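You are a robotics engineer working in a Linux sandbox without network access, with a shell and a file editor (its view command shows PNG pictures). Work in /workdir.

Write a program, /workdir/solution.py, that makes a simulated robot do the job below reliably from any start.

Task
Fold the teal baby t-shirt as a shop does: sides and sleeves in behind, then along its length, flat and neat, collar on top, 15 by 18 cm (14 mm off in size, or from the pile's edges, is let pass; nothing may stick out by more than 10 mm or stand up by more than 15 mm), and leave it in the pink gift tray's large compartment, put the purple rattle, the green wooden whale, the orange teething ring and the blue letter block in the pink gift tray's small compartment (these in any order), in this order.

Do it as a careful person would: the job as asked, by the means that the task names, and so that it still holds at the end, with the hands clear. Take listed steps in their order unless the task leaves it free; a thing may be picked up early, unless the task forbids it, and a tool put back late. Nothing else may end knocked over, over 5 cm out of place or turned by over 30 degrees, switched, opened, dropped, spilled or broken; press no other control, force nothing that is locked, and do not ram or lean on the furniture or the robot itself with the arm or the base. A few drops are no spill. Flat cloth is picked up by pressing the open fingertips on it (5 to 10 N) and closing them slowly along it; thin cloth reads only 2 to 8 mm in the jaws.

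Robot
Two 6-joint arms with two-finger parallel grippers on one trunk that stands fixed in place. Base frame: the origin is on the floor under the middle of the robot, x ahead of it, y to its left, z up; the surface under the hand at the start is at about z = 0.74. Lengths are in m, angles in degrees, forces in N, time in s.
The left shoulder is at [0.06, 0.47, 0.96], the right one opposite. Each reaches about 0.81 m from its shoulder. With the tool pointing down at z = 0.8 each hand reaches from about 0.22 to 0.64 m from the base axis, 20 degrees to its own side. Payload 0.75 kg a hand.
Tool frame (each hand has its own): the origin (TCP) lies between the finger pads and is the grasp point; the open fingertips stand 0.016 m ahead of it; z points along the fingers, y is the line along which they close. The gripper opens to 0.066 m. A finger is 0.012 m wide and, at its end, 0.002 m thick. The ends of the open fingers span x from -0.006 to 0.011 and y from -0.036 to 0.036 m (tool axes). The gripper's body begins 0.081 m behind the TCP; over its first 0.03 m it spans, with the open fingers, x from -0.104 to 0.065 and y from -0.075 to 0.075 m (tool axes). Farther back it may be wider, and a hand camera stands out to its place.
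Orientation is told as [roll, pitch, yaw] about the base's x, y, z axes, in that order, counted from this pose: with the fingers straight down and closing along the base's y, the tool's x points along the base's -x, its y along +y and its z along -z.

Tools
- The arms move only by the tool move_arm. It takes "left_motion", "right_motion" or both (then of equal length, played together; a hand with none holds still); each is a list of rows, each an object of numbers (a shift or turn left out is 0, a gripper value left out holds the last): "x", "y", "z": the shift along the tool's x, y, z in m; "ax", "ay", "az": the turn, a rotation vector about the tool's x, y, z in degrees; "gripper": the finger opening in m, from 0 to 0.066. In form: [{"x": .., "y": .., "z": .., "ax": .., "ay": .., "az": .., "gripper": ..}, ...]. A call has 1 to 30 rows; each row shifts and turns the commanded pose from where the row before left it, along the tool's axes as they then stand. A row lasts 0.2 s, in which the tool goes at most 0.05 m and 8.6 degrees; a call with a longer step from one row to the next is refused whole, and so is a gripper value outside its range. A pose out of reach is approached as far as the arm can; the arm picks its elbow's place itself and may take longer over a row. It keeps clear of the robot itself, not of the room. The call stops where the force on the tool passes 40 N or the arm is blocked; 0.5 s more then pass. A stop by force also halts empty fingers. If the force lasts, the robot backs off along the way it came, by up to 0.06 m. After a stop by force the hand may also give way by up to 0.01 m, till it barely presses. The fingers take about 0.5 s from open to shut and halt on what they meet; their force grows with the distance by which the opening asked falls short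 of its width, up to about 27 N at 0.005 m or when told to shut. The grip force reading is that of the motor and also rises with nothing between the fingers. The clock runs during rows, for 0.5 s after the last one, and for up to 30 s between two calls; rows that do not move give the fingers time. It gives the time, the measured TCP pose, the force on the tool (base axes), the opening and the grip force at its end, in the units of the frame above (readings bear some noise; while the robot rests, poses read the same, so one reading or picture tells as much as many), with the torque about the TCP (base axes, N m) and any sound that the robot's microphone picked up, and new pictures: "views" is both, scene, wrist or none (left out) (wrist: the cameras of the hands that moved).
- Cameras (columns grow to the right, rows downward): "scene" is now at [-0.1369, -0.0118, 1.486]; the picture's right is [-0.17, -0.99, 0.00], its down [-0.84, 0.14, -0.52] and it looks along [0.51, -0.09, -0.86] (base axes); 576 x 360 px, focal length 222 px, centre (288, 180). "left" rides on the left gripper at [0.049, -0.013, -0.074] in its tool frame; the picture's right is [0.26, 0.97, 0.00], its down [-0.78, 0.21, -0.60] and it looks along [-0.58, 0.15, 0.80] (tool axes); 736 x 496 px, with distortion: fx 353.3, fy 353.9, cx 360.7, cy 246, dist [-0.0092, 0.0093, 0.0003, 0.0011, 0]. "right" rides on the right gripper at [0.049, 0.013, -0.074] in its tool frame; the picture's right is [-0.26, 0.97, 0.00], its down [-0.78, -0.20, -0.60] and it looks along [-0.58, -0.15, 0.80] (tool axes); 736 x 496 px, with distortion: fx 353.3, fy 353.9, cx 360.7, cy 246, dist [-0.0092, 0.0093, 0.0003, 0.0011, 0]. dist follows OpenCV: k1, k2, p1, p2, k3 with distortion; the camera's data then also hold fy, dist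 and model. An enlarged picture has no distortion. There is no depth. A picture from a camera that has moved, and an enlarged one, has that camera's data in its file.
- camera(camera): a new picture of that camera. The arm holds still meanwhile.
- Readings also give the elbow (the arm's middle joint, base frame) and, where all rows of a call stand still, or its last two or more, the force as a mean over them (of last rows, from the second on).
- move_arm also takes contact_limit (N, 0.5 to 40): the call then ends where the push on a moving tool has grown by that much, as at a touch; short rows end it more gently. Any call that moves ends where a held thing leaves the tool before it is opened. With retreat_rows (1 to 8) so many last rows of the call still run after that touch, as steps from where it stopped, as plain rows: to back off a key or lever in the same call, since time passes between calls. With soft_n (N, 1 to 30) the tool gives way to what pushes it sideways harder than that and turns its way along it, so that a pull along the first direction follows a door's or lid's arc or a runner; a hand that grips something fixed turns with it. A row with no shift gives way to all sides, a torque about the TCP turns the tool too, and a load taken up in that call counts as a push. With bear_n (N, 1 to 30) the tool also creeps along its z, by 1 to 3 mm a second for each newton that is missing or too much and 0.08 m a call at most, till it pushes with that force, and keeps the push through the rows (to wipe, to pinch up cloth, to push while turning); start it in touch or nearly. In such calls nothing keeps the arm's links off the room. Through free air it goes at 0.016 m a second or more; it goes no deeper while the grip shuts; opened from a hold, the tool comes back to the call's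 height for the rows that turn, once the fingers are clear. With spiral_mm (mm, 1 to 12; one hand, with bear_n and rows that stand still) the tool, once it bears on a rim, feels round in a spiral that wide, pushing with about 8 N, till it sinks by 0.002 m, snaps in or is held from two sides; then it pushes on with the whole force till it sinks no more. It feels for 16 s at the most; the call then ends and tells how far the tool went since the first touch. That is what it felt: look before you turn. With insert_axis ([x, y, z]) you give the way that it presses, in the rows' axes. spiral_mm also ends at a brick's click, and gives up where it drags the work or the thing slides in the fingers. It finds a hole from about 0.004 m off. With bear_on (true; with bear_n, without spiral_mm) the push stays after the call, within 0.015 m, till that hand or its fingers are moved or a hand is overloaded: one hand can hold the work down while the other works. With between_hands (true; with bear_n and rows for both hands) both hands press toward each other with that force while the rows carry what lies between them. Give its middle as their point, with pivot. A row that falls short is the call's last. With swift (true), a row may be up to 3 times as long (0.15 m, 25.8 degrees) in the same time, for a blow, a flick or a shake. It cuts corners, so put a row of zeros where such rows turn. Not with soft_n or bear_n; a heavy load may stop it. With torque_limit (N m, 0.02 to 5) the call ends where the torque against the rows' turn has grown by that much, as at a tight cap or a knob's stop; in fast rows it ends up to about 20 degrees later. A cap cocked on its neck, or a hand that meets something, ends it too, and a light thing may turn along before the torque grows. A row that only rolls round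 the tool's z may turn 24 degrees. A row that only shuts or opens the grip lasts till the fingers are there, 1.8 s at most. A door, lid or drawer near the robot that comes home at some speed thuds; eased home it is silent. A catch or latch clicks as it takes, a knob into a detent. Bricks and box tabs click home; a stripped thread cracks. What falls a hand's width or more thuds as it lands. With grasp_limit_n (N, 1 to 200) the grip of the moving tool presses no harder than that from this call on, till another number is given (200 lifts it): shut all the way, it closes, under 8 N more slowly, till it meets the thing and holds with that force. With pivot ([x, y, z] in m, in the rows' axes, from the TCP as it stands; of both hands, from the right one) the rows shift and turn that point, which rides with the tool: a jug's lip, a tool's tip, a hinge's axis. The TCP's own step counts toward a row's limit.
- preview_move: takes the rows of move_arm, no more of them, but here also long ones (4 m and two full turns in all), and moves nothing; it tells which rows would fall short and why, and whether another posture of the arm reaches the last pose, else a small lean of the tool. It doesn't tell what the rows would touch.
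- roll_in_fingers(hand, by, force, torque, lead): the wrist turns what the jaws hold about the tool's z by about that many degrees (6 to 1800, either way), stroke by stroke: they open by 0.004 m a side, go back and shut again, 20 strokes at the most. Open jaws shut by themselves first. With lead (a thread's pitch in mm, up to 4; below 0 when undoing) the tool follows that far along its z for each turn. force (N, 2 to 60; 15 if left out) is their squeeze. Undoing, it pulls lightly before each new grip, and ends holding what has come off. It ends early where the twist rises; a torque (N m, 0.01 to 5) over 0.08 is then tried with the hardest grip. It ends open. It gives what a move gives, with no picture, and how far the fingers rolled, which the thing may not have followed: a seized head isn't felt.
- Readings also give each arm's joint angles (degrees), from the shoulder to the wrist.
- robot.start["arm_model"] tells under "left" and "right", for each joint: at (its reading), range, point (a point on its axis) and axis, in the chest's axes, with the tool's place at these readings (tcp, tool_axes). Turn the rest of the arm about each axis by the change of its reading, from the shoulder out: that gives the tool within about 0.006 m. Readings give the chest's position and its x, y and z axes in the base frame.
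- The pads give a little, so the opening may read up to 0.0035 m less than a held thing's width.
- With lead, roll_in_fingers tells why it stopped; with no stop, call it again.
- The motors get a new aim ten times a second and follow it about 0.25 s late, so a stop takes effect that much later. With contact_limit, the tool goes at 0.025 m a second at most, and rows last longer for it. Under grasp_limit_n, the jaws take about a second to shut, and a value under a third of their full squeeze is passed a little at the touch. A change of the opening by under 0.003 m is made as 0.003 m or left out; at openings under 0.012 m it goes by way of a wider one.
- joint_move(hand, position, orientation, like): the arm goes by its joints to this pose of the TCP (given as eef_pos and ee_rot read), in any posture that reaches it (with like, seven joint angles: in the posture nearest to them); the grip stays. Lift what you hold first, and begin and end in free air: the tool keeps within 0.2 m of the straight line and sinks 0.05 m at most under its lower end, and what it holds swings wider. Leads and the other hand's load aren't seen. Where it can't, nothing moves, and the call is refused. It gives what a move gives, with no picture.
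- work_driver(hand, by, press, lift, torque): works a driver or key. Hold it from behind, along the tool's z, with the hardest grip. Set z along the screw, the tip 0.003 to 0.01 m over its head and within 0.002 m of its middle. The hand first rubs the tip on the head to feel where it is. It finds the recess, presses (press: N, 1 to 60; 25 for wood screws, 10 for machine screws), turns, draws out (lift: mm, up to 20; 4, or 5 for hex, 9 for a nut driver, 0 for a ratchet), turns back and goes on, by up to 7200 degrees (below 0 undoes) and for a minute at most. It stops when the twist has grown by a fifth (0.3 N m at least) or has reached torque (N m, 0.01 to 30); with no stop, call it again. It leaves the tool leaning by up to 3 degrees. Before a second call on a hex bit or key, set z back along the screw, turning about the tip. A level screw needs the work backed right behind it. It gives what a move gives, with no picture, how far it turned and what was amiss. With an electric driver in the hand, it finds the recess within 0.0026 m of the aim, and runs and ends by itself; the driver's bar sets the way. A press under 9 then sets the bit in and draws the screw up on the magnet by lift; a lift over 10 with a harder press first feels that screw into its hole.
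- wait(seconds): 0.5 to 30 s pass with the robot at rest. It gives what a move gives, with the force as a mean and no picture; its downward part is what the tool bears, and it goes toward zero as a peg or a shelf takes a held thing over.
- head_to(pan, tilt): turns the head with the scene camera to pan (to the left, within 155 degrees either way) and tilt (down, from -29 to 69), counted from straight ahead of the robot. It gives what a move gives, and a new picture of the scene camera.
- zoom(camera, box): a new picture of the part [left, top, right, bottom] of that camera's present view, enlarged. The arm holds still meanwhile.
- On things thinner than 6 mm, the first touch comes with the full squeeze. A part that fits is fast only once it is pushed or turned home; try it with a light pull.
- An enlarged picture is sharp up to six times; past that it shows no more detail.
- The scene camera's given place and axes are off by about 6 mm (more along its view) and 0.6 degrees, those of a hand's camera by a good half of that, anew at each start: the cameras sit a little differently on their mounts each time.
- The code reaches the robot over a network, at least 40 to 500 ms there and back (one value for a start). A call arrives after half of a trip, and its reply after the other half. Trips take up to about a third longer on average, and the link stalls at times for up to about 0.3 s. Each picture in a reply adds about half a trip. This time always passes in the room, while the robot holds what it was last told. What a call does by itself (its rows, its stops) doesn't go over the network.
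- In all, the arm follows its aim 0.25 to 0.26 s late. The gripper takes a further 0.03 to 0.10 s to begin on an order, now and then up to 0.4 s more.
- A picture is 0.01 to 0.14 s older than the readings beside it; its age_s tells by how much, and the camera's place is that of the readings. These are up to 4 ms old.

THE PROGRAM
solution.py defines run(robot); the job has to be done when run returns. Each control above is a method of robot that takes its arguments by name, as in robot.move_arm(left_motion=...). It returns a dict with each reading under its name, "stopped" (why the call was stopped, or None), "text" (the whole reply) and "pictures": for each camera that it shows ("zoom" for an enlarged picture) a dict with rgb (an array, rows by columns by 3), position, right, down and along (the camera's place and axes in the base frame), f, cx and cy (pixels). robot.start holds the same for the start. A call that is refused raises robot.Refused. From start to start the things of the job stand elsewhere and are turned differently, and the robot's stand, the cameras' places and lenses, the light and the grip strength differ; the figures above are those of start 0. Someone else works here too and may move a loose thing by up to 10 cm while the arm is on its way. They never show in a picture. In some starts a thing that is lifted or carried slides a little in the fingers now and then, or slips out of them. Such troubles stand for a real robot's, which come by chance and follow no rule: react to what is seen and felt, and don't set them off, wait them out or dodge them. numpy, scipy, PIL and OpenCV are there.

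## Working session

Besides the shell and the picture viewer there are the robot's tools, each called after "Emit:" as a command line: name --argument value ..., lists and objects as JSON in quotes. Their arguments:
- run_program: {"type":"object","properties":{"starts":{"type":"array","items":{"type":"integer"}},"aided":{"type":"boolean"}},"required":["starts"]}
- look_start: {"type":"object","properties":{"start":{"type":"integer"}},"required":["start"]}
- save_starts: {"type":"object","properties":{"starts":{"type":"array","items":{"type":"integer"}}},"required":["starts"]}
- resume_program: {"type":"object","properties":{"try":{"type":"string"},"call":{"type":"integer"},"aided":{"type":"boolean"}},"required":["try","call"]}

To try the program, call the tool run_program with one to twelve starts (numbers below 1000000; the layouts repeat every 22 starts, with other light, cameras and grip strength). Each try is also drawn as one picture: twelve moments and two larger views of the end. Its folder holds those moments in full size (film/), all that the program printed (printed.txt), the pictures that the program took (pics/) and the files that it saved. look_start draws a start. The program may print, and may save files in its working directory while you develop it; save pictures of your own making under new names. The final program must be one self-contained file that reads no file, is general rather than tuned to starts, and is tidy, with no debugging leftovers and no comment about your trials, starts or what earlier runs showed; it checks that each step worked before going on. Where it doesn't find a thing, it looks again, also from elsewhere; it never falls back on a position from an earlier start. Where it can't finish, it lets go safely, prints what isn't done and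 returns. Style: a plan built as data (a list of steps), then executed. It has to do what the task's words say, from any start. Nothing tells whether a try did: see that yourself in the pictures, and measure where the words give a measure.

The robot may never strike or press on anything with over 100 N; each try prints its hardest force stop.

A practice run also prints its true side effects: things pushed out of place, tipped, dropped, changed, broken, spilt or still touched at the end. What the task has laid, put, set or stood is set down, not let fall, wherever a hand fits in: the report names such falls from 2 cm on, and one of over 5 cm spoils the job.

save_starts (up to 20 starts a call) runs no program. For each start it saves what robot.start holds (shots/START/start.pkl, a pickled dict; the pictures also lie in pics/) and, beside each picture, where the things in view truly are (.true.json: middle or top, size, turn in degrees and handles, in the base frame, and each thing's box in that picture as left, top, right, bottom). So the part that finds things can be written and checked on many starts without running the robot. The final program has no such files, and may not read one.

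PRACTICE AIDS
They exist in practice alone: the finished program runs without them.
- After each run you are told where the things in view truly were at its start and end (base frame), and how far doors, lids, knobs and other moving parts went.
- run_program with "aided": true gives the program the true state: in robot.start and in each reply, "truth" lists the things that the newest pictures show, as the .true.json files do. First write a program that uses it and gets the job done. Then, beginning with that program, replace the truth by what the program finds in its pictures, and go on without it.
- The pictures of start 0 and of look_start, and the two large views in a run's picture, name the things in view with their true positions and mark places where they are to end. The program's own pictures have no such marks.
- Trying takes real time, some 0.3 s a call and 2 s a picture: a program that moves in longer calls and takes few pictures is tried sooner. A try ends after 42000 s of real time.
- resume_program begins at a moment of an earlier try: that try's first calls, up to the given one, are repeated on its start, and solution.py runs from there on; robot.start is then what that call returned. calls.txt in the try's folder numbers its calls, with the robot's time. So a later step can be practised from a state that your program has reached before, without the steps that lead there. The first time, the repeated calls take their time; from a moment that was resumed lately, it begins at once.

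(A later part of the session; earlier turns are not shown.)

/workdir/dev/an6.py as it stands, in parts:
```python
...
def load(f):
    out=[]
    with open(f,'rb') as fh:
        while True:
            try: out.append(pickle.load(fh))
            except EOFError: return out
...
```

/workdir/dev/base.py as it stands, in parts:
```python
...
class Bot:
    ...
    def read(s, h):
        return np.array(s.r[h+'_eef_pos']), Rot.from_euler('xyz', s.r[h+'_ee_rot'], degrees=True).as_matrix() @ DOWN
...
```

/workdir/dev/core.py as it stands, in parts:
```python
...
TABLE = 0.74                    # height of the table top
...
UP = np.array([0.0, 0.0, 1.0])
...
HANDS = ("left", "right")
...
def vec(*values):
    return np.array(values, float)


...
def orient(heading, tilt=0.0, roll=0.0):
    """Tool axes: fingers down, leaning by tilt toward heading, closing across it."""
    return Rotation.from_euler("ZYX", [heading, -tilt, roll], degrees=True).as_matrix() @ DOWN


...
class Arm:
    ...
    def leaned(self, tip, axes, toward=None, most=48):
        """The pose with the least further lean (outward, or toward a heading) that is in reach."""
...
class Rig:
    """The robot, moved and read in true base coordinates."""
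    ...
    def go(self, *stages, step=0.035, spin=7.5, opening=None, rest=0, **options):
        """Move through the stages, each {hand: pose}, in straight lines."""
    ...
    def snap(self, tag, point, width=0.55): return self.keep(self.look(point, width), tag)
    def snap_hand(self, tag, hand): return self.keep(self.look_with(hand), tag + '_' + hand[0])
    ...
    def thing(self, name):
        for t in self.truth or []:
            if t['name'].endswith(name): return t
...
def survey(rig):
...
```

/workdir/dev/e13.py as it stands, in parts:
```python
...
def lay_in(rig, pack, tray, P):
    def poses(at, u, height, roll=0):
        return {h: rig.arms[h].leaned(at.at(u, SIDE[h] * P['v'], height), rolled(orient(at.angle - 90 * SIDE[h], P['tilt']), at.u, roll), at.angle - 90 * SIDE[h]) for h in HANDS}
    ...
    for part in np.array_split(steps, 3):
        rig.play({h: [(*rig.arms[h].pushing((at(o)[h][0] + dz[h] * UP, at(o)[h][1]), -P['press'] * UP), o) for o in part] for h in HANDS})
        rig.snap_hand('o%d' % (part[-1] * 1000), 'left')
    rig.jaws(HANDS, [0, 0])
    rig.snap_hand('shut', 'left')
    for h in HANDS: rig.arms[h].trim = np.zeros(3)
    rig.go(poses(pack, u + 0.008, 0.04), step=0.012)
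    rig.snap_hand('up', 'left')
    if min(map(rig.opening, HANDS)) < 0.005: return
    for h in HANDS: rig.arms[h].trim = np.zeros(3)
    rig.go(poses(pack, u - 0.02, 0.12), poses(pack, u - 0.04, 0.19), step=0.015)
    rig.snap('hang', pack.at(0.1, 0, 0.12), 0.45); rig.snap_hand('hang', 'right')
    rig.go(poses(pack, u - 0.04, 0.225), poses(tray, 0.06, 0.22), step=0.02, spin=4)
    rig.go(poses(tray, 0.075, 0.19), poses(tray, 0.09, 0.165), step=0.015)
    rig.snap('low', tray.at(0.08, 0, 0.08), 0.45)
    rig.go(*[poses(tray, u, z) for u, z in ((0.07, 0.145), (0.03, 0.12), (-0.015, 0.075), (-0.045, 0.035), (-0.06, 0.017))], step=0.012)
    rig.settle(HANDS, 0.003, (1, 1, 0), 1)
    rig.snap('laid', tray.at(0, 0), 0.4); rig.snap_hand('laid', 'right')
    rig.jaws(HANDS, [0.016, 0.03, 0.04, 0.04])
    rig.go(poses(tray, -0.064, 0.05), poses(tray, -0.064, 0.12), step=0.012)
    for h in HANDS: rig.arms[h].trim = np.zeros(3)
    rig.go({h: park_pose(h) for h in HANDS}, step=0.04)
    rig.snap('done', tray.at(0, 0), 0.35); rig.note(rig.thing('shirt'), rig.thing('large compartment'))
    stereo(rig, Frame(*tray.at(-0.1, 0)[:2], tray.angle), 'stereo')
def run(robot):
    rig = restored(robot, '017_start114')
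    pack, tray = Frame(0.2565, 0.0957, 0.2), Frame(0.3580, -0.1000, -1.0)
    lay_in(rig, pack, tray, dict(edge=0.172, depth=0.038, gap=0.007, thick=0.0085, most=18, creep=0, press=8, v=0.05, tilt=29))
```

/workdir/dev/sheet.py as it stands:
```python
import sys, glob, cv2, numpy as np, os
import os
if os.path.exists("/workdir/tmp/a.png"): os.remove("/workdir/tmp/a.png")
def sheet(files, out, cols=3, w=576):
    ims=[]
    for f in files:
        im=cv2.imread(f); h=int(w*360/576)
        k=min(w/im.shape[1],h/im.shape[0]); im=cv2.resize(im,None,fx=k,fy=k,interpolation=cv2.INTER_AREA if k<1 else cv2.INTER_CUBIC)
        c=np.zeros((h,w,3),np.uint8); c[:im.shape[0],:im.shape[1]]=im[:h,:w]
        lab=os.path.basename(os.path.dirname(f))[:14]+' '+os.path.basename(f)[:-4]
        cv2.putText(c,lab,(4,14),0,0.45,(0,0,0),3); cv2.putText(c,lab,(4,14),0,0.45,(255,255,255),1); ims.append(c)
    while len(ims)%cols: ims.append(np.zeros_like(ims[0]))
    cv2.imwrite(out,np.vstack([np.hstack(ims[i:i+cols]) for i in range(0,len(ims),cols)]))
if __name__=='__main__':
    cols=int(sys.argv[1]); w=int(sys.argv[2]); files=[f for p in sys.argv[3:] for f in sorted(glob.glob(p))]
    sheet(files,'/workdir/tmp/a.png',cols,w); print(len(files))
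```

```bash
cd /workdir && cut -c1-400 runs/018_start114/log.txt | grep -v '^lower\|^drag\|^slide\|^stereo' && python3 dev/sheet.py 4 400 'runs/018_start114/d00*.jpg' 'runs/018_start114/d01[0-2]*.jpg'
```

```text
# tilts [31, 31] [34, 36]
press     w27 t201.8 | l [414 145 750] e[ 3 -5  8] r[-1  0  1] F[-4  4 13] o43.9 g0 | r [415  48 749] e[2 6 9] r[1 0 0] F[ 0 -1  6] o44.6 g0 
press     w39 t203.2 | l [414 145 750] e[  5 -10  12] r[-2 -1  0] F[-7  3 15] o44.2 g0 | r [414  47 748] e[ 3 14 20] r[ 2 -1  0] F[-3  0  9] o44.9 g0 
# {'left': np.float64(0.001712953862480827), 'right': np.float64(-0.00019305701279903522)}
lay_in    w53 t204.4 | l [417 146 750] e[  8 -10  13] r[-2 -2  0] F[-5  1 13] o32.9 g0 | r [418  46 748] e[ 5 13 21] r[ 3 -2  0] F[-5 -2 12] o31.1 g1 
lay_in    w68 t205.8 | l [419 147 749] e[ 10 -10  14] r[-2 -2  0] F[-2  1 13] o20.4 g2 | r [420  45 748] e[ 7 13 24] r[ 3 -1  0] F[ 8  7 12] o20.7 g2 
lay_in    w87 t207.5 | l [418 147 749] e[0 0 0] r[0 0 0] F[-2  2  5] o12.1 g2 | r [420  45 749] e[0 0 0] r[0 0 0] F[-5 -4  3] o12.0 g3 stopped in row 2 (left hand): the held thing left the tool; the commanded pose is now the measured one
lay_in    w112 t210.2 | l [418 146 750] e[ 0 -1  1] r[0 0 0] F[-1  1  4] o4.6 g33 | r [420  46 750] e[0 1 1] r[0 0 0] F[2 2 2] o4.6 g33 
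lay_in    w127 t211.7 | l [399 147 772] e[ 1  1 -8] r[0 1 0] F[ 8 -5 -5] o4.4 g32 | r [397  42 768] e[ -2  -4 -12] r[-1  1  0] F[10 10 -4] o4.6 g33 
6
```

View /workdir/tmp/a.png

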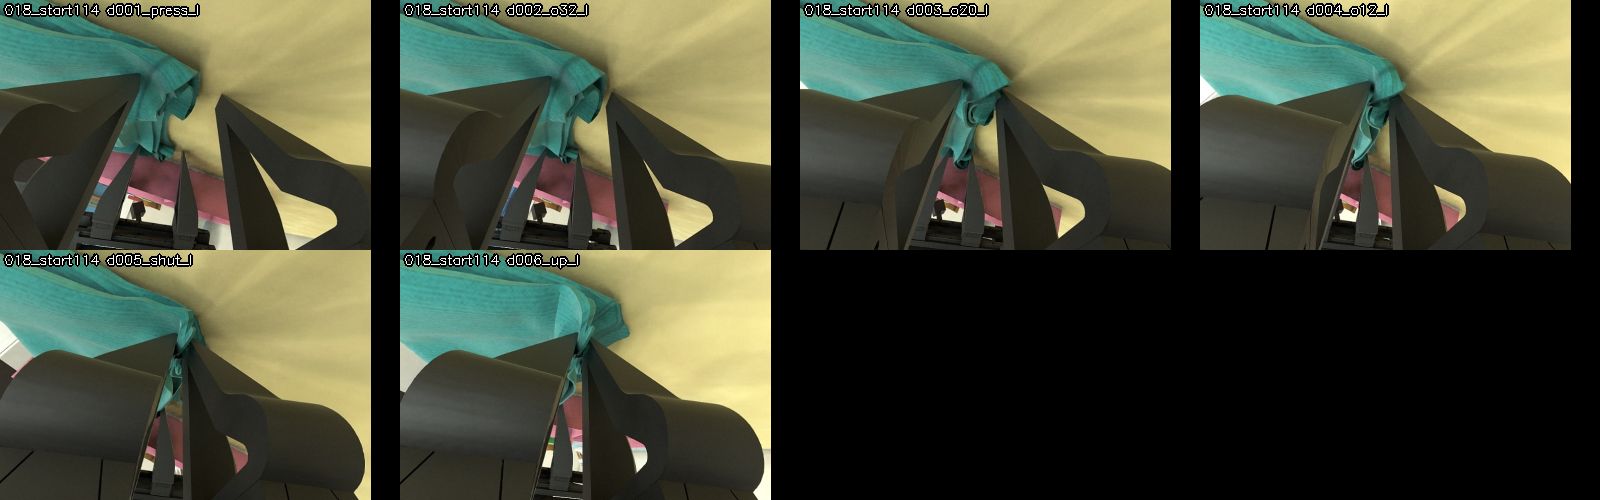

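```bash
cd /workdir && python3 - <<'E'
import cv2,glob,numpy as np
ims=[cv2.resize(cv2.imread(f)[90:330,250:490],None,fx=2.1,fy=2.1,interpolation=cv2.INTER_CUBIC) for f in sorted(glob.glob('runs/018_start114/d00*.jpg'))]
ims=[(255*(i/255.)**0.7).astype(np.uint8) for i in ims]
cv2.imwrite('tmp/a.png',np.vstack([np.hstack(ims[:3]),np.hstack(ims[3:6])]))
E
```

```text
(no output)
```

View /workdir/tmp/a.png

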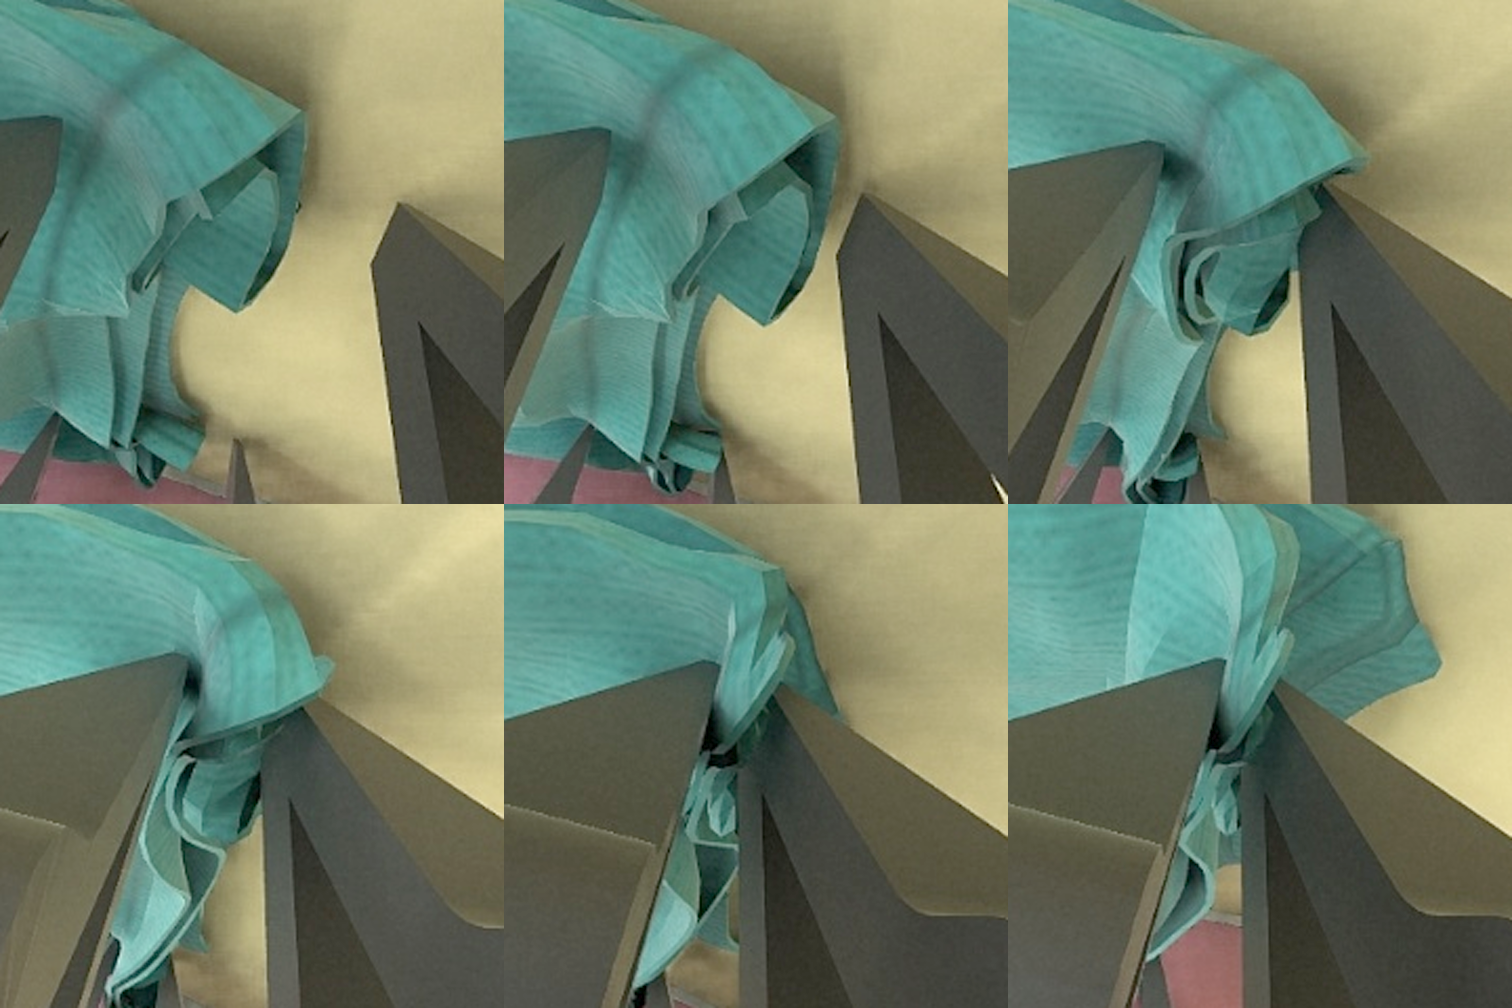

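```bash
cd /workdir && python3 - <<'E'
s=open('dev/e13.py').read()
s=s.replace("dict(edge=0.172, depth=0.038, gap=0.007, thick=0.0085, most=18, creep=0, press=8, v=0.05, tilt=29)","dict(edge=0.166, depth=0.05, gap=0.008, thick=0.011, most=18, creep=0, press=8, v=0.056, tilt=26)")
s=s.replace("if min(map(rig.opening, HANDS)) < 0.005: return","if min(map(rig.opening, HANDS)) < 0.0056: return")
s=s.replace("    rig.go(poses(pack, u - 0.02, 0.12), poses(pack, u - 0.04, 0.19)","    rig.go(poses(pack, u - 0.02, 0.12), poses(pack, u - 0.04, 0.17)")
s=s.replace("rig.go(poses(tray, 0.075, 0.19), poses(tray, 0.09, 0.165), step=0.015)","rig.go(poses(tray, 0.075, 0.18), poses(tray, 0.088, 0.145), step=0.015)")
s=s.replace("((0.07, 0.145), (0.03, 0.12), (-0.015, 0.075), (-0.045, 0.035), (-0.06, 0.017))","((0.068, 0.125), (0.03, 0.1), (-0.01, 0.065), (-0.035, 0.035), (-0.045, 0.022))").replace("-0.064","-0.05")
open('dev/e13.py','w').write(s)
E
cat dev/core.py dev/cloth.py dev/e13.py > solution.py; python3 -c "
import pickle
s=pickle.load(open('shots/4/start.pkl','rb'))
for h in ('left','right'): print(s['arm_model'][h]['range'])"
```

```text
[[-175.0, 175.0], [-104.0, 70.0], [0.0, 0.0], [2.0, 178.0], [-175.0, 175.0], [-105.0, 126.0], [-175.0, 175.0]]
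[[-175.0, 175.0], [-104.0, 70.0], [0.0, 0.0], [2.0, 178.0], [-175.0, 175.0], [-105.0, 126.0], [-175.0, 175.0]]
```

Emit:
resume_program --try "017_start114" --call 124 --aided true

```text
start 114: the program ran to its end; ended at 246 s after 40 calls; force stops 0; side effects: none; picture: runs/019_start114/film.png
truly, at the start (base frame, m): pink gift tray's large compartment top [0.453, -0.375, 0.744], turned -77.0 degrees; teal baby t-shirt middle [0.443, 0.006, 0.742], its own corners (two of the hem, then the upper outer ends) [[0.261, -0.13, 0.742], [0.26, 0.139, 0.744], [0.529, 0.215, 0.743], [0.531, -0.203, 0.743]], the middle of its top edge [0.603, 0.007, 0.742], 100% lying open; purple rattle middle [0.358, 0.433, 0.756], turned 87.0 degrees; pink gift tray's small compartment top [0.616, -0.339, 0.744], turned -77.0 degrees; green wooden whale middle [0.73, 0.289, 0.75], turned 135.0 degrees; orange teething ring middle [0.611, 0.297, 0.748], turned -146.0 degrees; blue letter block middle [0.475, 0.469, 0.758], turned -139.0 degrees
truly, at the end (base frame, m): pink gift tray's large compartment top [0.35, -0.098, 0.744], turned -92.0 degrees; teal baby t-shirt middle [0.361, -0.093, 0.759], its own corners (two of the hem, then the upper outer ends) [[0.272, -0.144, 0.765], [0.274, -0.079, 0.762], [0.382, -0.141, 0.765], [0.362, -0.05, 0.76]], the middle of its top edge [0.306, -0.092, 0.758], 28% lying open; purple rattle middle [0.358, 0.433, 0.756], turned 87.0 degrees; pink gift tray's small compartment top [0.517, -0.103, 0.744], turned -92.0 degrees; green wooden whale middle [0.73, 0.289, 0.75], turned 135.0 degrees; orange teething ring middle [0.611, 0.297, 0.748], turned -146.0 degrees; blue letter block middle [0.475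, 0.469, 0.758], turned -139.0 degrees; blue marble box middle [0.34, -0.755, 0.758], turned -85.0 degrees; green puzzle box middle [0.44, -0.755, 0.758], turned -93.0 degrees; pink gift tray middle [0.408, -0.099, 0.765], turned -92.0 degrees
```

```bash
cd /workdir && cut -c1-400 runs/019_start114/log.txt | grep -v '^lower\|^drag\|^slide\|^stereo' && python3 dev/sheet.py 4 400 'runs/019_start114/d00*.jpg' 'runs/019_start114/d01[0-2]*.jpg'
```

```text
# tilts [28, 28] [31, 31]
press     w24 t201.8 | l [402 151 751] e[ 2 -5  7] r[-1  0  0] F[-8  6 11] o57.3 g0 | r [403  43 753] e[ 2  8 12] r[ 1 -1  1] F[-6 -5  8] o57.5 g0 
press     w36 t202.9 | l [402 151 751] e[ 4 -9 11] r[-1 -1  0] F[-6  5 16] o57.1 g0 | r [403  41 749] e[ 2 13 15] r[ 2 -1  1] F[-3  0  7] o57.8 g0 
# {'left': np.float64(0.0010997376089966213), 'right': np.float64(-0.0002627010849488567)}
lay_in    w57 t204.6 | l [405 152 751] e[  7 -10  12] r[-1 -2  0] F[-4  2 13] o42.3 g0 | r [407  39 749] e[ 6 12 20] r[ 3 -2  1] F[-5 -2 11] o40.3 g0 
lay_in    w81 t206.5 | l [409 153 749] e[10 -9 13] r[-1 -2  1] F[-3  2 12] o25.0 g2 | r [410  38 748] e[ 8 11 21] r[ 2 -1  0] F[ 2  3 11] o24.8 g2 
lay_in    w109 t208.5 | l [406 152 750] e[0 0 0] r[0 0 0] F[0 2 6] o12.7 g5 | r [409  39 750] e[0 0 0] r[0 0 0] F[-9 -7  3] o14.4 g2 stopped in row 3 (right hand): the held thing left the tool; the commanded pose is now the measured one
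lay_in    w209 t214.4 | l [406 152 751] e[ 1 -1  1] r[0 0 0] F[1 0 4] o7.5 g14 | r [408  40 751] e[0 1 1] r[0 0 0] F[3 3 3] o6.9 g6 
lay_in    w231 t216.1 | l [380 153 773] e[ 0  1 -7] r[0 0 0] F[ 7 -3 -5] o7.2 g14 | r [380  37 768] e[ -1  -3 -12] r[-1  1  0] F[ 9 12 -4] o6.4 g5 
lay_in    w255 t218.8 | l [334 153 905] e[ 2  1 -5] r[0 0 0] F[ 7 -5 -3] o7.2 g13 | r [332  36 896] e[ -1  -4 -14] r[-1  1  0] F[ 0  3 -4] o6.4 g5 
lay_in    w286 t222.3 | l [417 -41 959] e[-1  4 -1] r[0 0 0] F[-10  12  -3] o7.2 g13 | r [ 417 -157  953] e[ 0  0 -7] r[0 1 0] F[8 6 0] o6.4 g5 
lay_in    w300 t224.2 | l [443 -44 884] e[-4  2 -1] r[1 0 0] F[-9 10  0] o7.2 g13 | r [ 443 -156  889] e[-2  1  4] r[1 0 0] F[-1  0  2] o6.4 g5 
lay_in    w346 t228.5 | l [323 -43 766] e[9 0 4] r[-1 -1  0] F[  7 -11   5] o7.3 g14 | r [ 313 -152  767] e[1 3 5] r[1 0 0] F[2 1 2] o6.4 g5 
settle    w356 t229.2 | l [317 -42 764] e[3 1 2] r[-1 -1  0] F[ 8 -9  2] o7.4 g14 | r [ 311 -154  765] e[-1  1  3] r[ 1 -1  0] F[2 1 1] o6.4 g5 
lay_in    w374 t230.8 | l [308 -42 760] e[-6  1 -2] r[ 0 -1  0] F[ 3 -5  1] o40.2 g0 | r [ 311 -155  764] e[-1  0  2] r[1 0 0] F[1 1 1] o40.3 g0 
lay_in    w391 t233.2 | l [299 -36 841] e[-10   7 -19] r[2 0 0] F[ 1 -1 -5] o40.4 g0 | r [ 300 -162  854] e[-7 -6 -6] r[0 1 0] F[ 0  0 -5] o40.4 g0 
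lay_in    w395 t236.3 | l [298 460 964] e[-2  0 -6] r[-1  1  0] F[ 0  0 -4] o40.4 g0 | r [ 293 -459  962] e[-7  1 -8] r[1 1 1] F[ 1  0 -6] o40.4 g0 
# {'name': 'teal baby t-shirt', 'centre': [0.361, -0.093, 0.759], 'corners': [[0.272, -0.18, 0.76], [0.429, -0.159, 0.754], [0.412, -0.012, 0.759], [0.248, -0.043, 0.759]], 'top_z': 0.788, 'own_corners': [[0.272, -0.144, 0.765], [0.274, -0.079, 0.762], [0.382, -0.141, 0.765], [0.362, -0.05, 0.76]], 'lies_open': 0.28, 'neck': [0.306, -0.092, 0.758]} {'name': "pink gift tray's large compartment", 't
12
```

View /workdir/tmp/a.png

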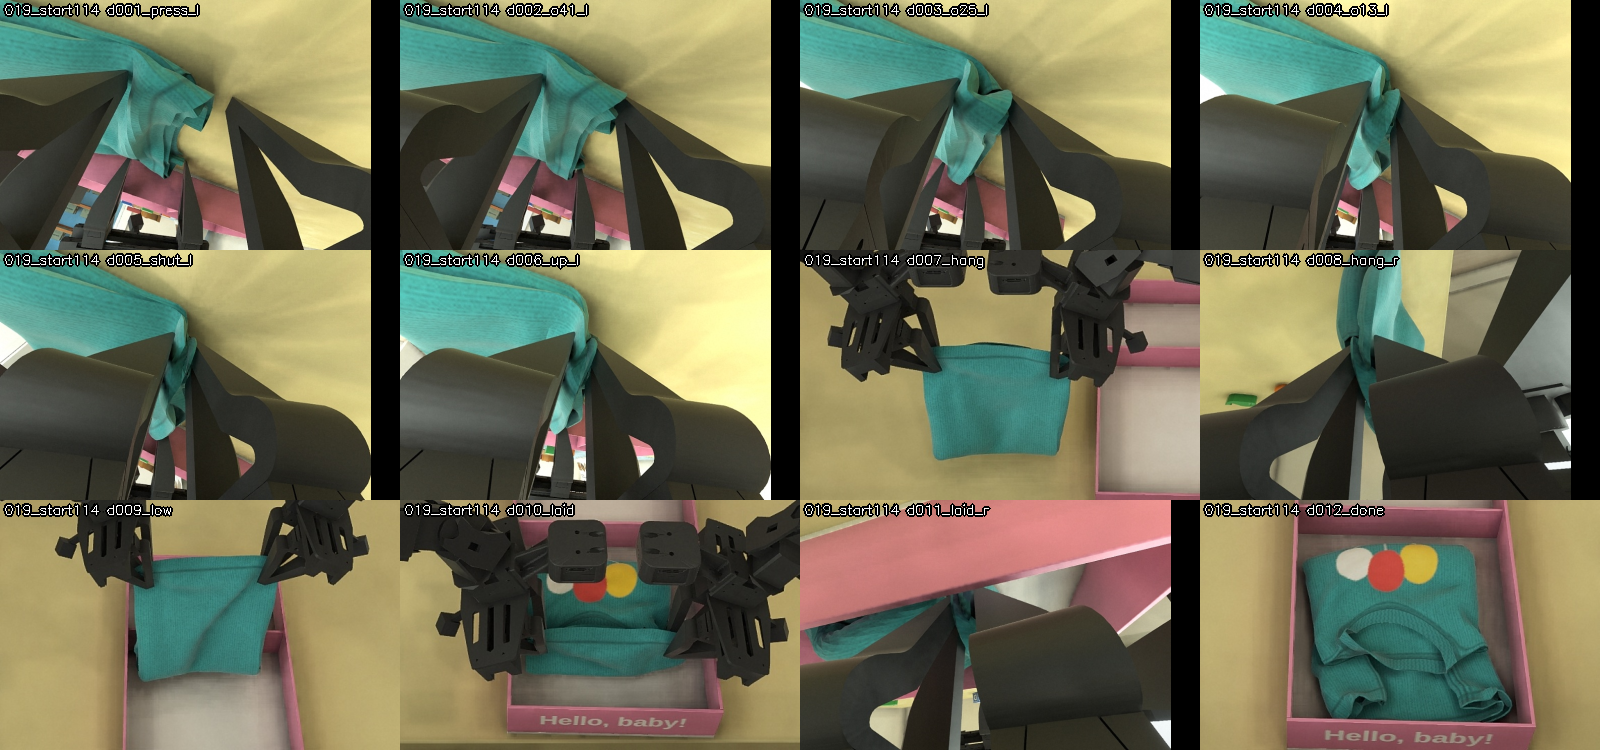

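```bash
cd /workdir && cat > dev/e14.py <<'E'

def run(robot):
    rig = Rig(robot)
    shirt = survey(rig)
    truth = {}
    for tag, p, w in (('all', vec(0.45, 0.03, TABLE), 1.4), ('toys', vec(0.45, 0.36, TABLE), 0.95), ('tray', vec(0.48, -0.33, TABLE), 0.7)):
        rig.snap(tag, p, w); truth.update({t['name']: t for t in rig.truth})
    rig.go({'left': (vec(0.16, 0.70, 1.0), orient(45))}, step=0.04)
    rig.snap('toys2', vec(0.45, 0.36, TABLE), 0.95); truth.update({t['name']: t for t in rig.truth})
    rig.truth = list(truth.values()); pickle.dump(truth, open('truth.pkl', 'wb'))
    arm = rig.arms['left']
    for name in ('rattle', 'whale', 'ring', 'letter block'):
        rig.truth = list(truth.values())
        c = vec(*rig.thing(name)['centre'])
        rig.go({'left': (vec(0.2, 0.70, 1.0), orient(45))}, step=0.04)
        rig.snap(name[:4], c, 0.2)
        tip = c + 0.09 * UP; tip[0] = max(tip[0], 0.27)
        rig.go({'left': arm.leaned(tip + 0.05 * UP, orient(0))}, {'left': arm.leaned(tip, orient(0))}, step=0.04, rest=1)
        rig.snap_hand(name[:4], 'left')
E
cat dev/core.py dev/cloth.py dev/e14.py > solution.py
```

```text
(no output)
```

Emit:
run_program --starts '[1,2,6,12,15,16,21,9]' --aided true

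```text
start 1: the program ran to its end; ended at 73 s after 48 calls; force stops 5, the hardest at 86 N; side effects: none; picture: runs/020_start1/film.png
truly, at the start (base frame, m): pink gift tray's large compartment top [0.423, -0.335, 0.744], turned -97.0 degrees; teal baby t-shirt middle [0.382, 0.014, 0.742], its own corners (two of the hem, then the upper outer ends) [[0.208, -0.132, 0.742], [0.192, 0.137, 0.745], [0.456, 0.228, 0.743], [0.482, -0.189, 0.743]], the middle of its top edge [0.542, 0.024, 0.742], 100% lying open; purple rattle middle [0.27, 0.326, 0.756], turned -88.0 degrees; pink gift tray's small compartment top [0.588, -0.356, 0.744], turned -97.0 degrees; green wooden whale middle [0.506, 0.343, 0.75], turned 159.0 degrees; orange teething ring middle [0.348, 0.274, 0.748], turned 103.0 degrees; blue letter block middle [0.479, 0.502, 0.758], turned 92.0 degrees
truly, at the end (base frame, m): pink gift tray's large compartment top [0.423, -0.335, 0.744], turned -97.0 degrees; teal baby t-shirt middle [0.382, 0.014, 0.742], its own corners (two of the hem, then the upper outer ends) [[0.208, -0.132, 0.742], [0.192, 0.137, 0.745], [0.456, 0.228, 0.743], [0.482, -0.189, 0.743]], the middle of its top edge [0.542, 0.024, 0.742], 100% lying open; purple rattle middle [0.27, 0.326, 0.756], turned -88.0 degrees; pink gift tray's small compartment top [0.588, -0.356, 0.744], turned -97.0 degrees; green wooden whale middle [0.506, 0.343, 0.75], turned 159.0 degrees; orange teething ring middle [0.348, 0.274, 0.748], turned 103.0 degrees; blue letter block middle [0.479, 0.502, 0.758], turned 92.0 degrees; pink gift tray middle [0.48, -0.343, 0.765], turned -97.0 degrees; green puzzle box middle [0.34, -0.755, 0.758], turned -93.0 degrees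; blue marble box middle [0.24, -0.755, 0.758], turned -85.0 degrees; orange jacks box middle [0.44, -0.765, 0.755], turned -83.0 degrees

start 2: the program ran to its end; ended at 61 s after 48 calls; force stops 5, the hardest at 50 N; side effects: none; picture: runs/020_start2/film.png
truly, at the start (base frame, m): pink gift tray's large compartment top [0.517, -0.375, 0.744], turned -70.0 degrees; teal baby t-shirt middle [0.46, 0.01, 0.742], its own corners (two of the hem, then the upper outer ends) [[0.277, -0.123, 0.742], [0.279, 0.146, 0.745], [0.549, 0.218, 0.743], [0.546, -0.2, 0.743]], the middle of its top edge [0.62, 0.009, 0.742], 100% lying open; purple rattle middle [0.405, 0.293, 0.756], turned -153.0 degrees; pink gift tray's small compartment top [0.673, -0.318, 0.744], turned -70.0 degrees; green wooden whale middle [0.647, 0.409, 0.75], turned -99.0 degrees; orange teething ring middle [0.633, 0.252, 0.748], turned 97.0 degrees; blue letter block middle [0.381, 0.468, 0.758], turned 141.0 degrees
truly, at the end (base frame, m): pink gift tray's large compartment top [0.517, -0.375, 0.744], turned -70.0 degrees; teal baby t-shirt middle [0.46, 0.01, 0.742], its own corners (two of the hem, then the upper outer ends) [[0.277, -0.123, 0.742], [0.279, 0.146, 0.745], [0.549, 0.218, 0.743], [0.546, -0.2, 0.743]], the middle of its top edge [0.62, 0.009, 0.742], 100% lying open; purple rattle middle [0.405, 0.293, 0.756], turned -153.0 degrees; pink gift tray's small compartment top [0.673, -0.318, 0.744], turned -70.0 degrees; green wooden whale middle [0.647, 0.409, 0.75], turned -99.0 degrees; orange teething ring middle [0.633, 0.252, 0.748], turned 97.0 degrees; blue letter block middle [0.381, 0.468, 0.758], turned 141.0 degrees; pink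 gift tray middle [0.571, -0.355, 0.765], turned -70.0 degrees; blue marble box middle [0.34, -0.755, 0.758], turned -85.0 degrees; green puzzle box middle [0.44, -0.755, 0.758], turned -93.0 degrees

start 6: the program ran to its end; ended at 78 s after 48 calls; force stops 4, the hardest at 53 N; side effects: none; picture: runs/020_start6/film.png
truly, at the start (base frame, m): pink gift tray's large compartment top [0.415, -0.38, 0.744], turned -83.0 degrees; teal baby t-shirt middle [0.445, -0.028, 0.742], its own corners (two of the hem, then the upper outer ends) [[0.277, -0.18, 0.742], [0.25, 0.087, 0.745], [0.51, 0.189, 0.743], [0.553, -0.227, 0.743]], the middle of its top edge [0.605, -0.011, 0.742], 100% lying open; purple rattle middle [0.358, 0.302, 0.756], turned -117.0 degrees; pink gift tray's small compartment top [0.58, -0.36, 0.744], turned -83.0 degrees; green wooden whale middle [0.712, 0.229, 0.75], turned -164.0 degrees; orange teething ring middle [0.632, 0.303, 0.748], turned -101.0 degrees; blue letter block middle [0.49, 0.283, 0.758], turned -87.0 degrees; pink gift tray middle [0.472, -0.373, 0.765], turned -83.0 degrees
truly, at the end (base frame, m): pink gift tray's large compartment top [0.415, -0.38, 0.744], turned -83.0 degrees; teal baby t-shirt middle [0.445, -0.028, 0.742], its own corners (two of the hem, then the upper outer ends) [[0.277, -0.18, 0.742], [0.25, 0.087, 0.745], [0.51, 0.189, 0.743], [0.553, -0.227, 0.743]], the middle of its top edge [0.605, -0.011, 0.742], 100% lying open; purple rattle middle [0.358, 0.302, 0.756], turned -117.0 degrees; pink gift tray's small compartment top [0.58, -0.36, 0.744], turned -83.0 degrees; green wooden whale middle [0.712, 0.229, 0.75], turned -164.0 degrees; orange teething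 ring middle [0.632, 0.303, 0.748], turned -101.0 degrees; blue letter block middle [0.49, 0.283, 0.758], turned -87.0 degrees; pink gift tray middle [0.472, -0.373, 0.765], turned -83.0 degrees; blue marble box middle [0.34, -0.805, 0.758], turned -85.0 degrees; green puzzle box middle [0.44, -0.805, 0.758], turned -93.0 degrees

start 12: the program ran to its end; ended at 84 s after 48 calls; force stops 5, the hardest at 66 N; side effects: none; picture: runs/020_start12/film.png
truly, at the start (base frame, m): pink gift tray's large compartment top [0.311, -0.317, 0.744], turned -88.0 degrees; teal baby t-shirt middle [0.383, 0.025, 0.742], its own corners (two of the hem, then the upper outer ends) [[0.19, -0.095, 0.742], [0.212, 0.173, 0.744], [0.487, 0.226, 0.743], [0.453, -0.191, 0.743]], the middle of its top edge [0.543, 0.012, 0.742], 100% lying open; purple rattle middle [0.208, 0.323, 0.756], turned 126.0 degrees; pink gift tray's small compartment top [0.477, -0.312, 0.744], turned -88.0 degrees; green wooden whale middle [0.553, 0.354, 0.75], turned 71.0 degrees; orange teething ring middle [0.371, 0.267, 0.748], turned 24.0 degrees; blue letter block middle [0.387, 0.432, 0.758], turned -52.0 degrees; pink gift tray middle [0.369, -0.315, 0.765], turned -88.0 degrees; green puzzle box middle [0.34, -0.755, 0.758], turned -93.0 degrees; orange jacks box middle [0.44, -0.765, 0.755], turned -83.0 degrees; blue marble box middle [0.24, -0.755, 0.758], turned -85.0 degrees
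truly, at the end (base frame, m): pink gift tray's large compartment top [0.311, -0.317, 0.744], turned -88.0 degrees; teal baby t-shirt middle [0.383, 0.025, 0.742], its own corners (two of the hem, then the upper outer ends) [[0.19, -0.095, 0.742], [0.212, 0.173, 0.744], [0.487, 0.226, 0.743], [0.453, -0.191, 0.743]], the middle of its top edge [0.543, 0.012, 0.742], 100% lying open; purple rattle middle [0.208, 0.323, 0.756], turned 126.0 degrees; pink gift tray's small compartment top [0.477, -0.312, 0.744], turned -88.0 degrees; green wooden whale middle [0.553, 0.354, 0.75], turned 71.0 degrees; orange teething ring middle [0.371, 0.267, 0.748], turned 24.0 degrees; blue letter block middle [0.387, 0.432, 0.758], turned -52.0 degrees; pink gift tray middle [0.369, -0.315, 0.765], turned -88.0 degrees; green puzzle box middle [0.34, -0.755, 0.758], turned -93.0 degrees; blue marble box middle [0.24, -0.755, 0.758], turned -85.0 degrees; orange jacks box middle [0.44, -0.765, 0.755], turned -83.0 degrees

start 15: the program ran to its end; ended at 71 s after 48 calls; force stops 5, the hardest at 65 N; side effects: none; picture: runs/020_start15/film.png
truly, at the start (base frame, m): pink gift tray's large compartment top [0.515, -0.332, 0.744], turned -115.0 degrees; teal baby t-shirt middle [0.497, 0.04, 0.742], its own corners (two of the hem, then the upper outer ends) [[0.314, -0.095, 0.742], [0.315, 0.175, 0.745], [0.585, 0.249, 0.743], [0.584, -0.169, 0.743]], the middle of its top edge [0.657, 0.039, 0.742], 100% lying open; purple rattle middle [0.37, 0.278, 0.756], turned 169.0 degrees; pink gift tray's small compartment top [0.666, -0.402, 0.744], turned -115.0 degrees; green wooden whale middle [0.689, 0.283, 0.75], turned -66.0 degrees; orange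 teething ring middle [0.544, 0.324, 0.748], turned -156.0 degrees; blue letter block middle [0.391, 0.45, 0.758], turned 59.0 degrees; pink gift tray middle [0.568, -0.356, 0.765], turned -115.0 degrees
truly, at the end (base frame, m): pink gift tray's large compartment top [0.515, -0.332, 0.744], turned -115.0 degrees; teal baby t-shirt middle [0.497, 0.04, 0.742], its own corners (two of the hem, then the upper outer ends) [[0.314, -0.095, 0.742], [0.315, 0.175, 0.745], [0.585, 0.249, 0.743], [0.584, -0.169, 0.743]], the middle of its top edge [0.657, 0.039, 0.742], 100% lying open; purple rattle middle [0.37, 0.278, 0.756], turned 169.0 degrees; pink gift tray's small compartment top [0.666, -0.402, 0.744], turned -115.0 degrees; green wooden whale middle [0.689, 0.283, 0.75], turned -66.0 degrees; orange teething ring middle [0.544, 0.324, 0.748], turned -156.0 degrees; blue letter block middle [0.391, 0.45, 0.758], turned 59.0 degrees; pink gift tray middle [0.568, -0.356, 0.765], turned -115.0 degrees; blue marble box middle [0.34, -0.755, 0.758], turned -85.0 degrees; green puzzle box middle [0.44, -0.755, 0.758], turned -93.0 degrees

start 16: the program ran to its end; ended at 68 s after 48 calls; force stops 5, the hardest at 64 N; side effects: none; picture: runs/020_start16/film.png
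truly, at the start (base frame, m): pink gift tray's large compartment top [0.46, -0.307, 0.744], turned -83.0 degrees; teal baby t-shirt middle [0.457, 0.075, 0.742], its own corners (two of the hem, then the upper outer ends) [[0.274, -0.059, 0.742], [0.275, 0.21, 0.745], [0.545, 0.284, 0.743], [0.544, -0.134, 0.743]], the middle of its top edge [0.617, 0.074, 0.742], 100% lying open; purple rattle middle [0.286, 0.327, 0.756], turned 103.0 degrees; pink gift tray's small compartment top [0.626, -0.287, 0.744], turned -83.0 degrees; green wooden whale middle [0.585, 0.291, 0.75], turned -78.0 degrees; orange teething ring middle [0.406, 0.321, 0.748], turned 100.0 degrees; blue letter block middle [0.253, 0.442, 0.758], turned 146.0 degrees; pink gift tray middle [0.518, -0.3, 0.765], turned -83.0 degrees
truly, at the end (base frame, m): pink gift tray's large compartment top [0.46, -0.307, 0.744], turned -83.0 degrees; teal baby t-shirt middle [0.457, 0.075, 0.742], its own corners (two of the hem, then the upper outer ends) [[0.274, -0.059, 0.742], [0.275, 0.21, 0.745], [0.545, 0.284, 0.743], [0.544, -0.134, 0.743]], the middle of its top edge [0.617, 0.074, 0.742], 100% lying open; purple rattle middle [0.286, 0.327, 0.756], turned 103.0 degrees; pink gift tray's small compartment top [0.626, -0.287, 0.744], turned -83.0 degrees; green wooden whale middle [0.585, 0.291, 0.75], turned -78.0 degrees; orange teething ring middle [0.406, 0.321, 0.748], turned 100.0 degrees; blue letter block middle [0.253, 0.442, 0.758], turned 146.0 degrees; blue marble box middle [0.29, -0.705, 0.758], turned -85.0 degrees; green puzzle box middle [0.39, -0.705, 0.758], turned -93.0 degrees; pink gift tray middle [0.518, -0.3, 0.765], turned -83.0 degrees; orange jacks box middle [0.49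, -0.715, 0.755], turned -83.0 degrees; red domino box middle [0.295, -0.825, 0.757], turned -87.0 degrees; yellow crayon box middle [0.395, -0.825, 0.751], turned -94.0 degrees

start 21: the program ran to its end; ended at 88 s after 48 calls; force stops 5, the hardest at 59 N; side effects: none; picture: runs/020_start21/film.png
truly, at the start (base frame, m): pink gift tray's large compartment top [0.346, -0.301, 0.744], turned -100.0 degrees; teal baby t-shirt middle [0.474, 0.089, 0.742], its own corners (two of the hem, then the upper outer ends) [[0.306, -0.063, 0.742], [0.279, 0.204, 0.745], [0.539, 0.306, 0.743], [0.582, -0.11, 0.743]], the middle of its top edge [0.634, 0.106, 0.742], 100% lying open; purple rattle middle [0.257, 0.405, 0.756], turned -107.0 degrees; pink gift tray's small compartment top [0.51, -0.329, 0.744], turned -100.0 degrees; green wooden whale middle [0.694, 0.279, 0.75], turned 26.0 degrees; orange teething ring middle [0.392, 0.294, 0.748], turned -143.0 degrees; blue letter block middle [0.492, 0.398, 0.758], turned -83.0 degrees; pink gift tray middle [0.404, -0.311, 0.765], turned -100.0 degrees
truly, at the end (base frame, m): pink gift tray's large compartment top [0.346, -0.301, 0.744], turned -100.0 degrees; teal baby t-shirt middle [0.474, 0.089, 0.742], its own corners (two of the hem, then the upper outer ends) [[0.306, -0.063, 0.742], [0.279, 0.204, 0.745], [0.539, 0.306, 0.743], [0.582, -0.11, 0.743]], the middle of its top edge [0.634, 0.106, 0.742], 100% lying open; purple rattle middle [0.257, 0.405, 0.756], turned -107.0 degrees; pink gift tray's small compartment top [0.51, -0.329, 0.744], turned -100.0 degrees; green wooden whale middle [0.694, 0.279, 0.75], turned 26.0 degrees; orange teething ring middle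 [0.392, 0.294, 0.748], turned -143.0 degrees; blue letter block middle [0.492, 0.398, 0.758], turned -83.0 degrees; pink gift tray middle [0.404, -0.311, 0.765], turned -100.0 degrees; blue marble box middle [0.29, -0.705, 0.758], turned -85.0 degrees; green puzzle box middle [0.39, -0.705, 0.758], turned -93.0 degrees; orange jacks box middle [0.49, -0.715, 0.755], turned -83.0 degrees; red domino box middle [0.295, -0.825, 0.757], turned -87.0 degrees; yellow crayon box middle [0.395, -0.825, 0.751], turned -94.0 degrees

start 9: the program ran to its end; ended at 71 s after 48 calls; force stops 5, the hardest at 62 N; side effects: none; picture: runs/020_start9/film.png
truly, at the start (base frame, m): pink gift tray's large compartment top [0.401, -0.326, 0.744], turned -83.0 degrees; teal baby t-shirt middle [0.44, 0.016, 0.742], its own corners (two of the hem, then the upper outer ends) [[0.269, -0.133, 0.742], [0.247, 0.136, 0.744], [0.51, 0.232, 0.743], [0.544, -0.185, 0.743]], the middle of its top edge [0.6, 0.029, 0.742], 100% lying open; purple rattle middle [0.343, 0.42, 0.756], turned -158.0 degrees; pink gift tray's small compartment top [0.566, -0.307, 0.744], turned -83.0 degrees; green wooden whale middle [0.596, 0.315, 0.75], turned 97.0 degrees; orange teething ring middle [0.291, 0.305, 0.748], turned 179.0 degrees; blue letter block middle [0.442, 0.527, 0.758], turned 35.0 degrees; pink gift tray middle [0.458, -0.319, 0.765], turned -83.0 degrees
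truly, at the end (base frame, m): pink gift tray's large compartment top [0.401, -0.326, 0.744], turned -83.0 degrees; teal baby t-shirt middle [0.44, 0.016, 0.742], its own corners (two of the hem, then the upper outer ends) [[0.269, -0.133, 0.742], [0.247, 0.136, 0.744], [0.51, 0.232, 0.743], [0.544, -0.185, 0.743]], the middle of its top edge [0.6, 0.029, 0.742], 100% lying open; purple rattle middle [0.343, 0.42, 0.756], turned -158.0 degrees; pink gift tray's small compartment top [0.566, -0.307, 0.744], turned -83.0 degrees; green wooden whale middle [0.596, 0.315, 0.75], turned 97.0 degrees; orange teething ring middle [0.291, 0.305, 0.748], turned 179.0 degrees; blue letter block middle [0.442, 0.527, 0.758], turned 35.0 degrees; pink gift tray middle [0.458, -0.319, 0.765], turned -83.0 degrees; blue marble box middle [0.29, -0.755, 0.758], turned -85.0 degrees; green puzzle box middle [0.39, -0.755, 0.758], turned -93.0 degrees; orange jacks box middle [0.49, -0.765, 0.755], turned -83.0 degrees
```

```bash
cd /workdir && grep -h stopped runs/020_start{1,12}/log.txt | cut -c1-150 | head -6; python3 dev/sheet.py 4 440 'runs/020_start12/d00[1-4]*.jpg' 'runs/020_start12/d00[5-9]*.jpg' 'runs/020_start12/d01*.jpg' 'runs/020_start16/d*_l.jpg'
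```

```text
run       w36 t45.9 | l [215 615 991] e[0 0 0] r[0 0 0] F[ 1 -1  3] o65.9 g0 stopped in row 8 (left hand): the force on the tool passed its limit at 4
run       w37 t47.5 | l [216 614 993] e[0 0 0] r[0 0 0] F[-2 -3  3] o65.9 g0 stopped in row 3 (left hand): the force on the tool passed its limit at 4
run       w42 t54.1 | l [214 618 968] e[0 0 0] r[0 0 0] F[ 1 -1  2] o65.9 g0 stopped in row 11 (left hand): the force on the tool passed its limit at 
run       w48 t61.9 | l [262 614 969] e[0 0 0] r[0 0 0] F[ 2 -2  4] o65.9 g0 stopped in row 13 (left hand): the force on the tool passed its limit at 
run       w53 t69.1 | l [219 619 970] e[0 0 0] r[0 0 0] F[0 0 2] o65.9 g0 stopped in row 12 (left hand): the force on the tool passed its limit at 86 
run       w39 t51.8 | l [205 625 991] e[0 0 0] r[0 0 0] F[1 1 4] o66.1 g0 stopped in row 7 (left hand): the force on the tool passed its limit at 44 N
16
```

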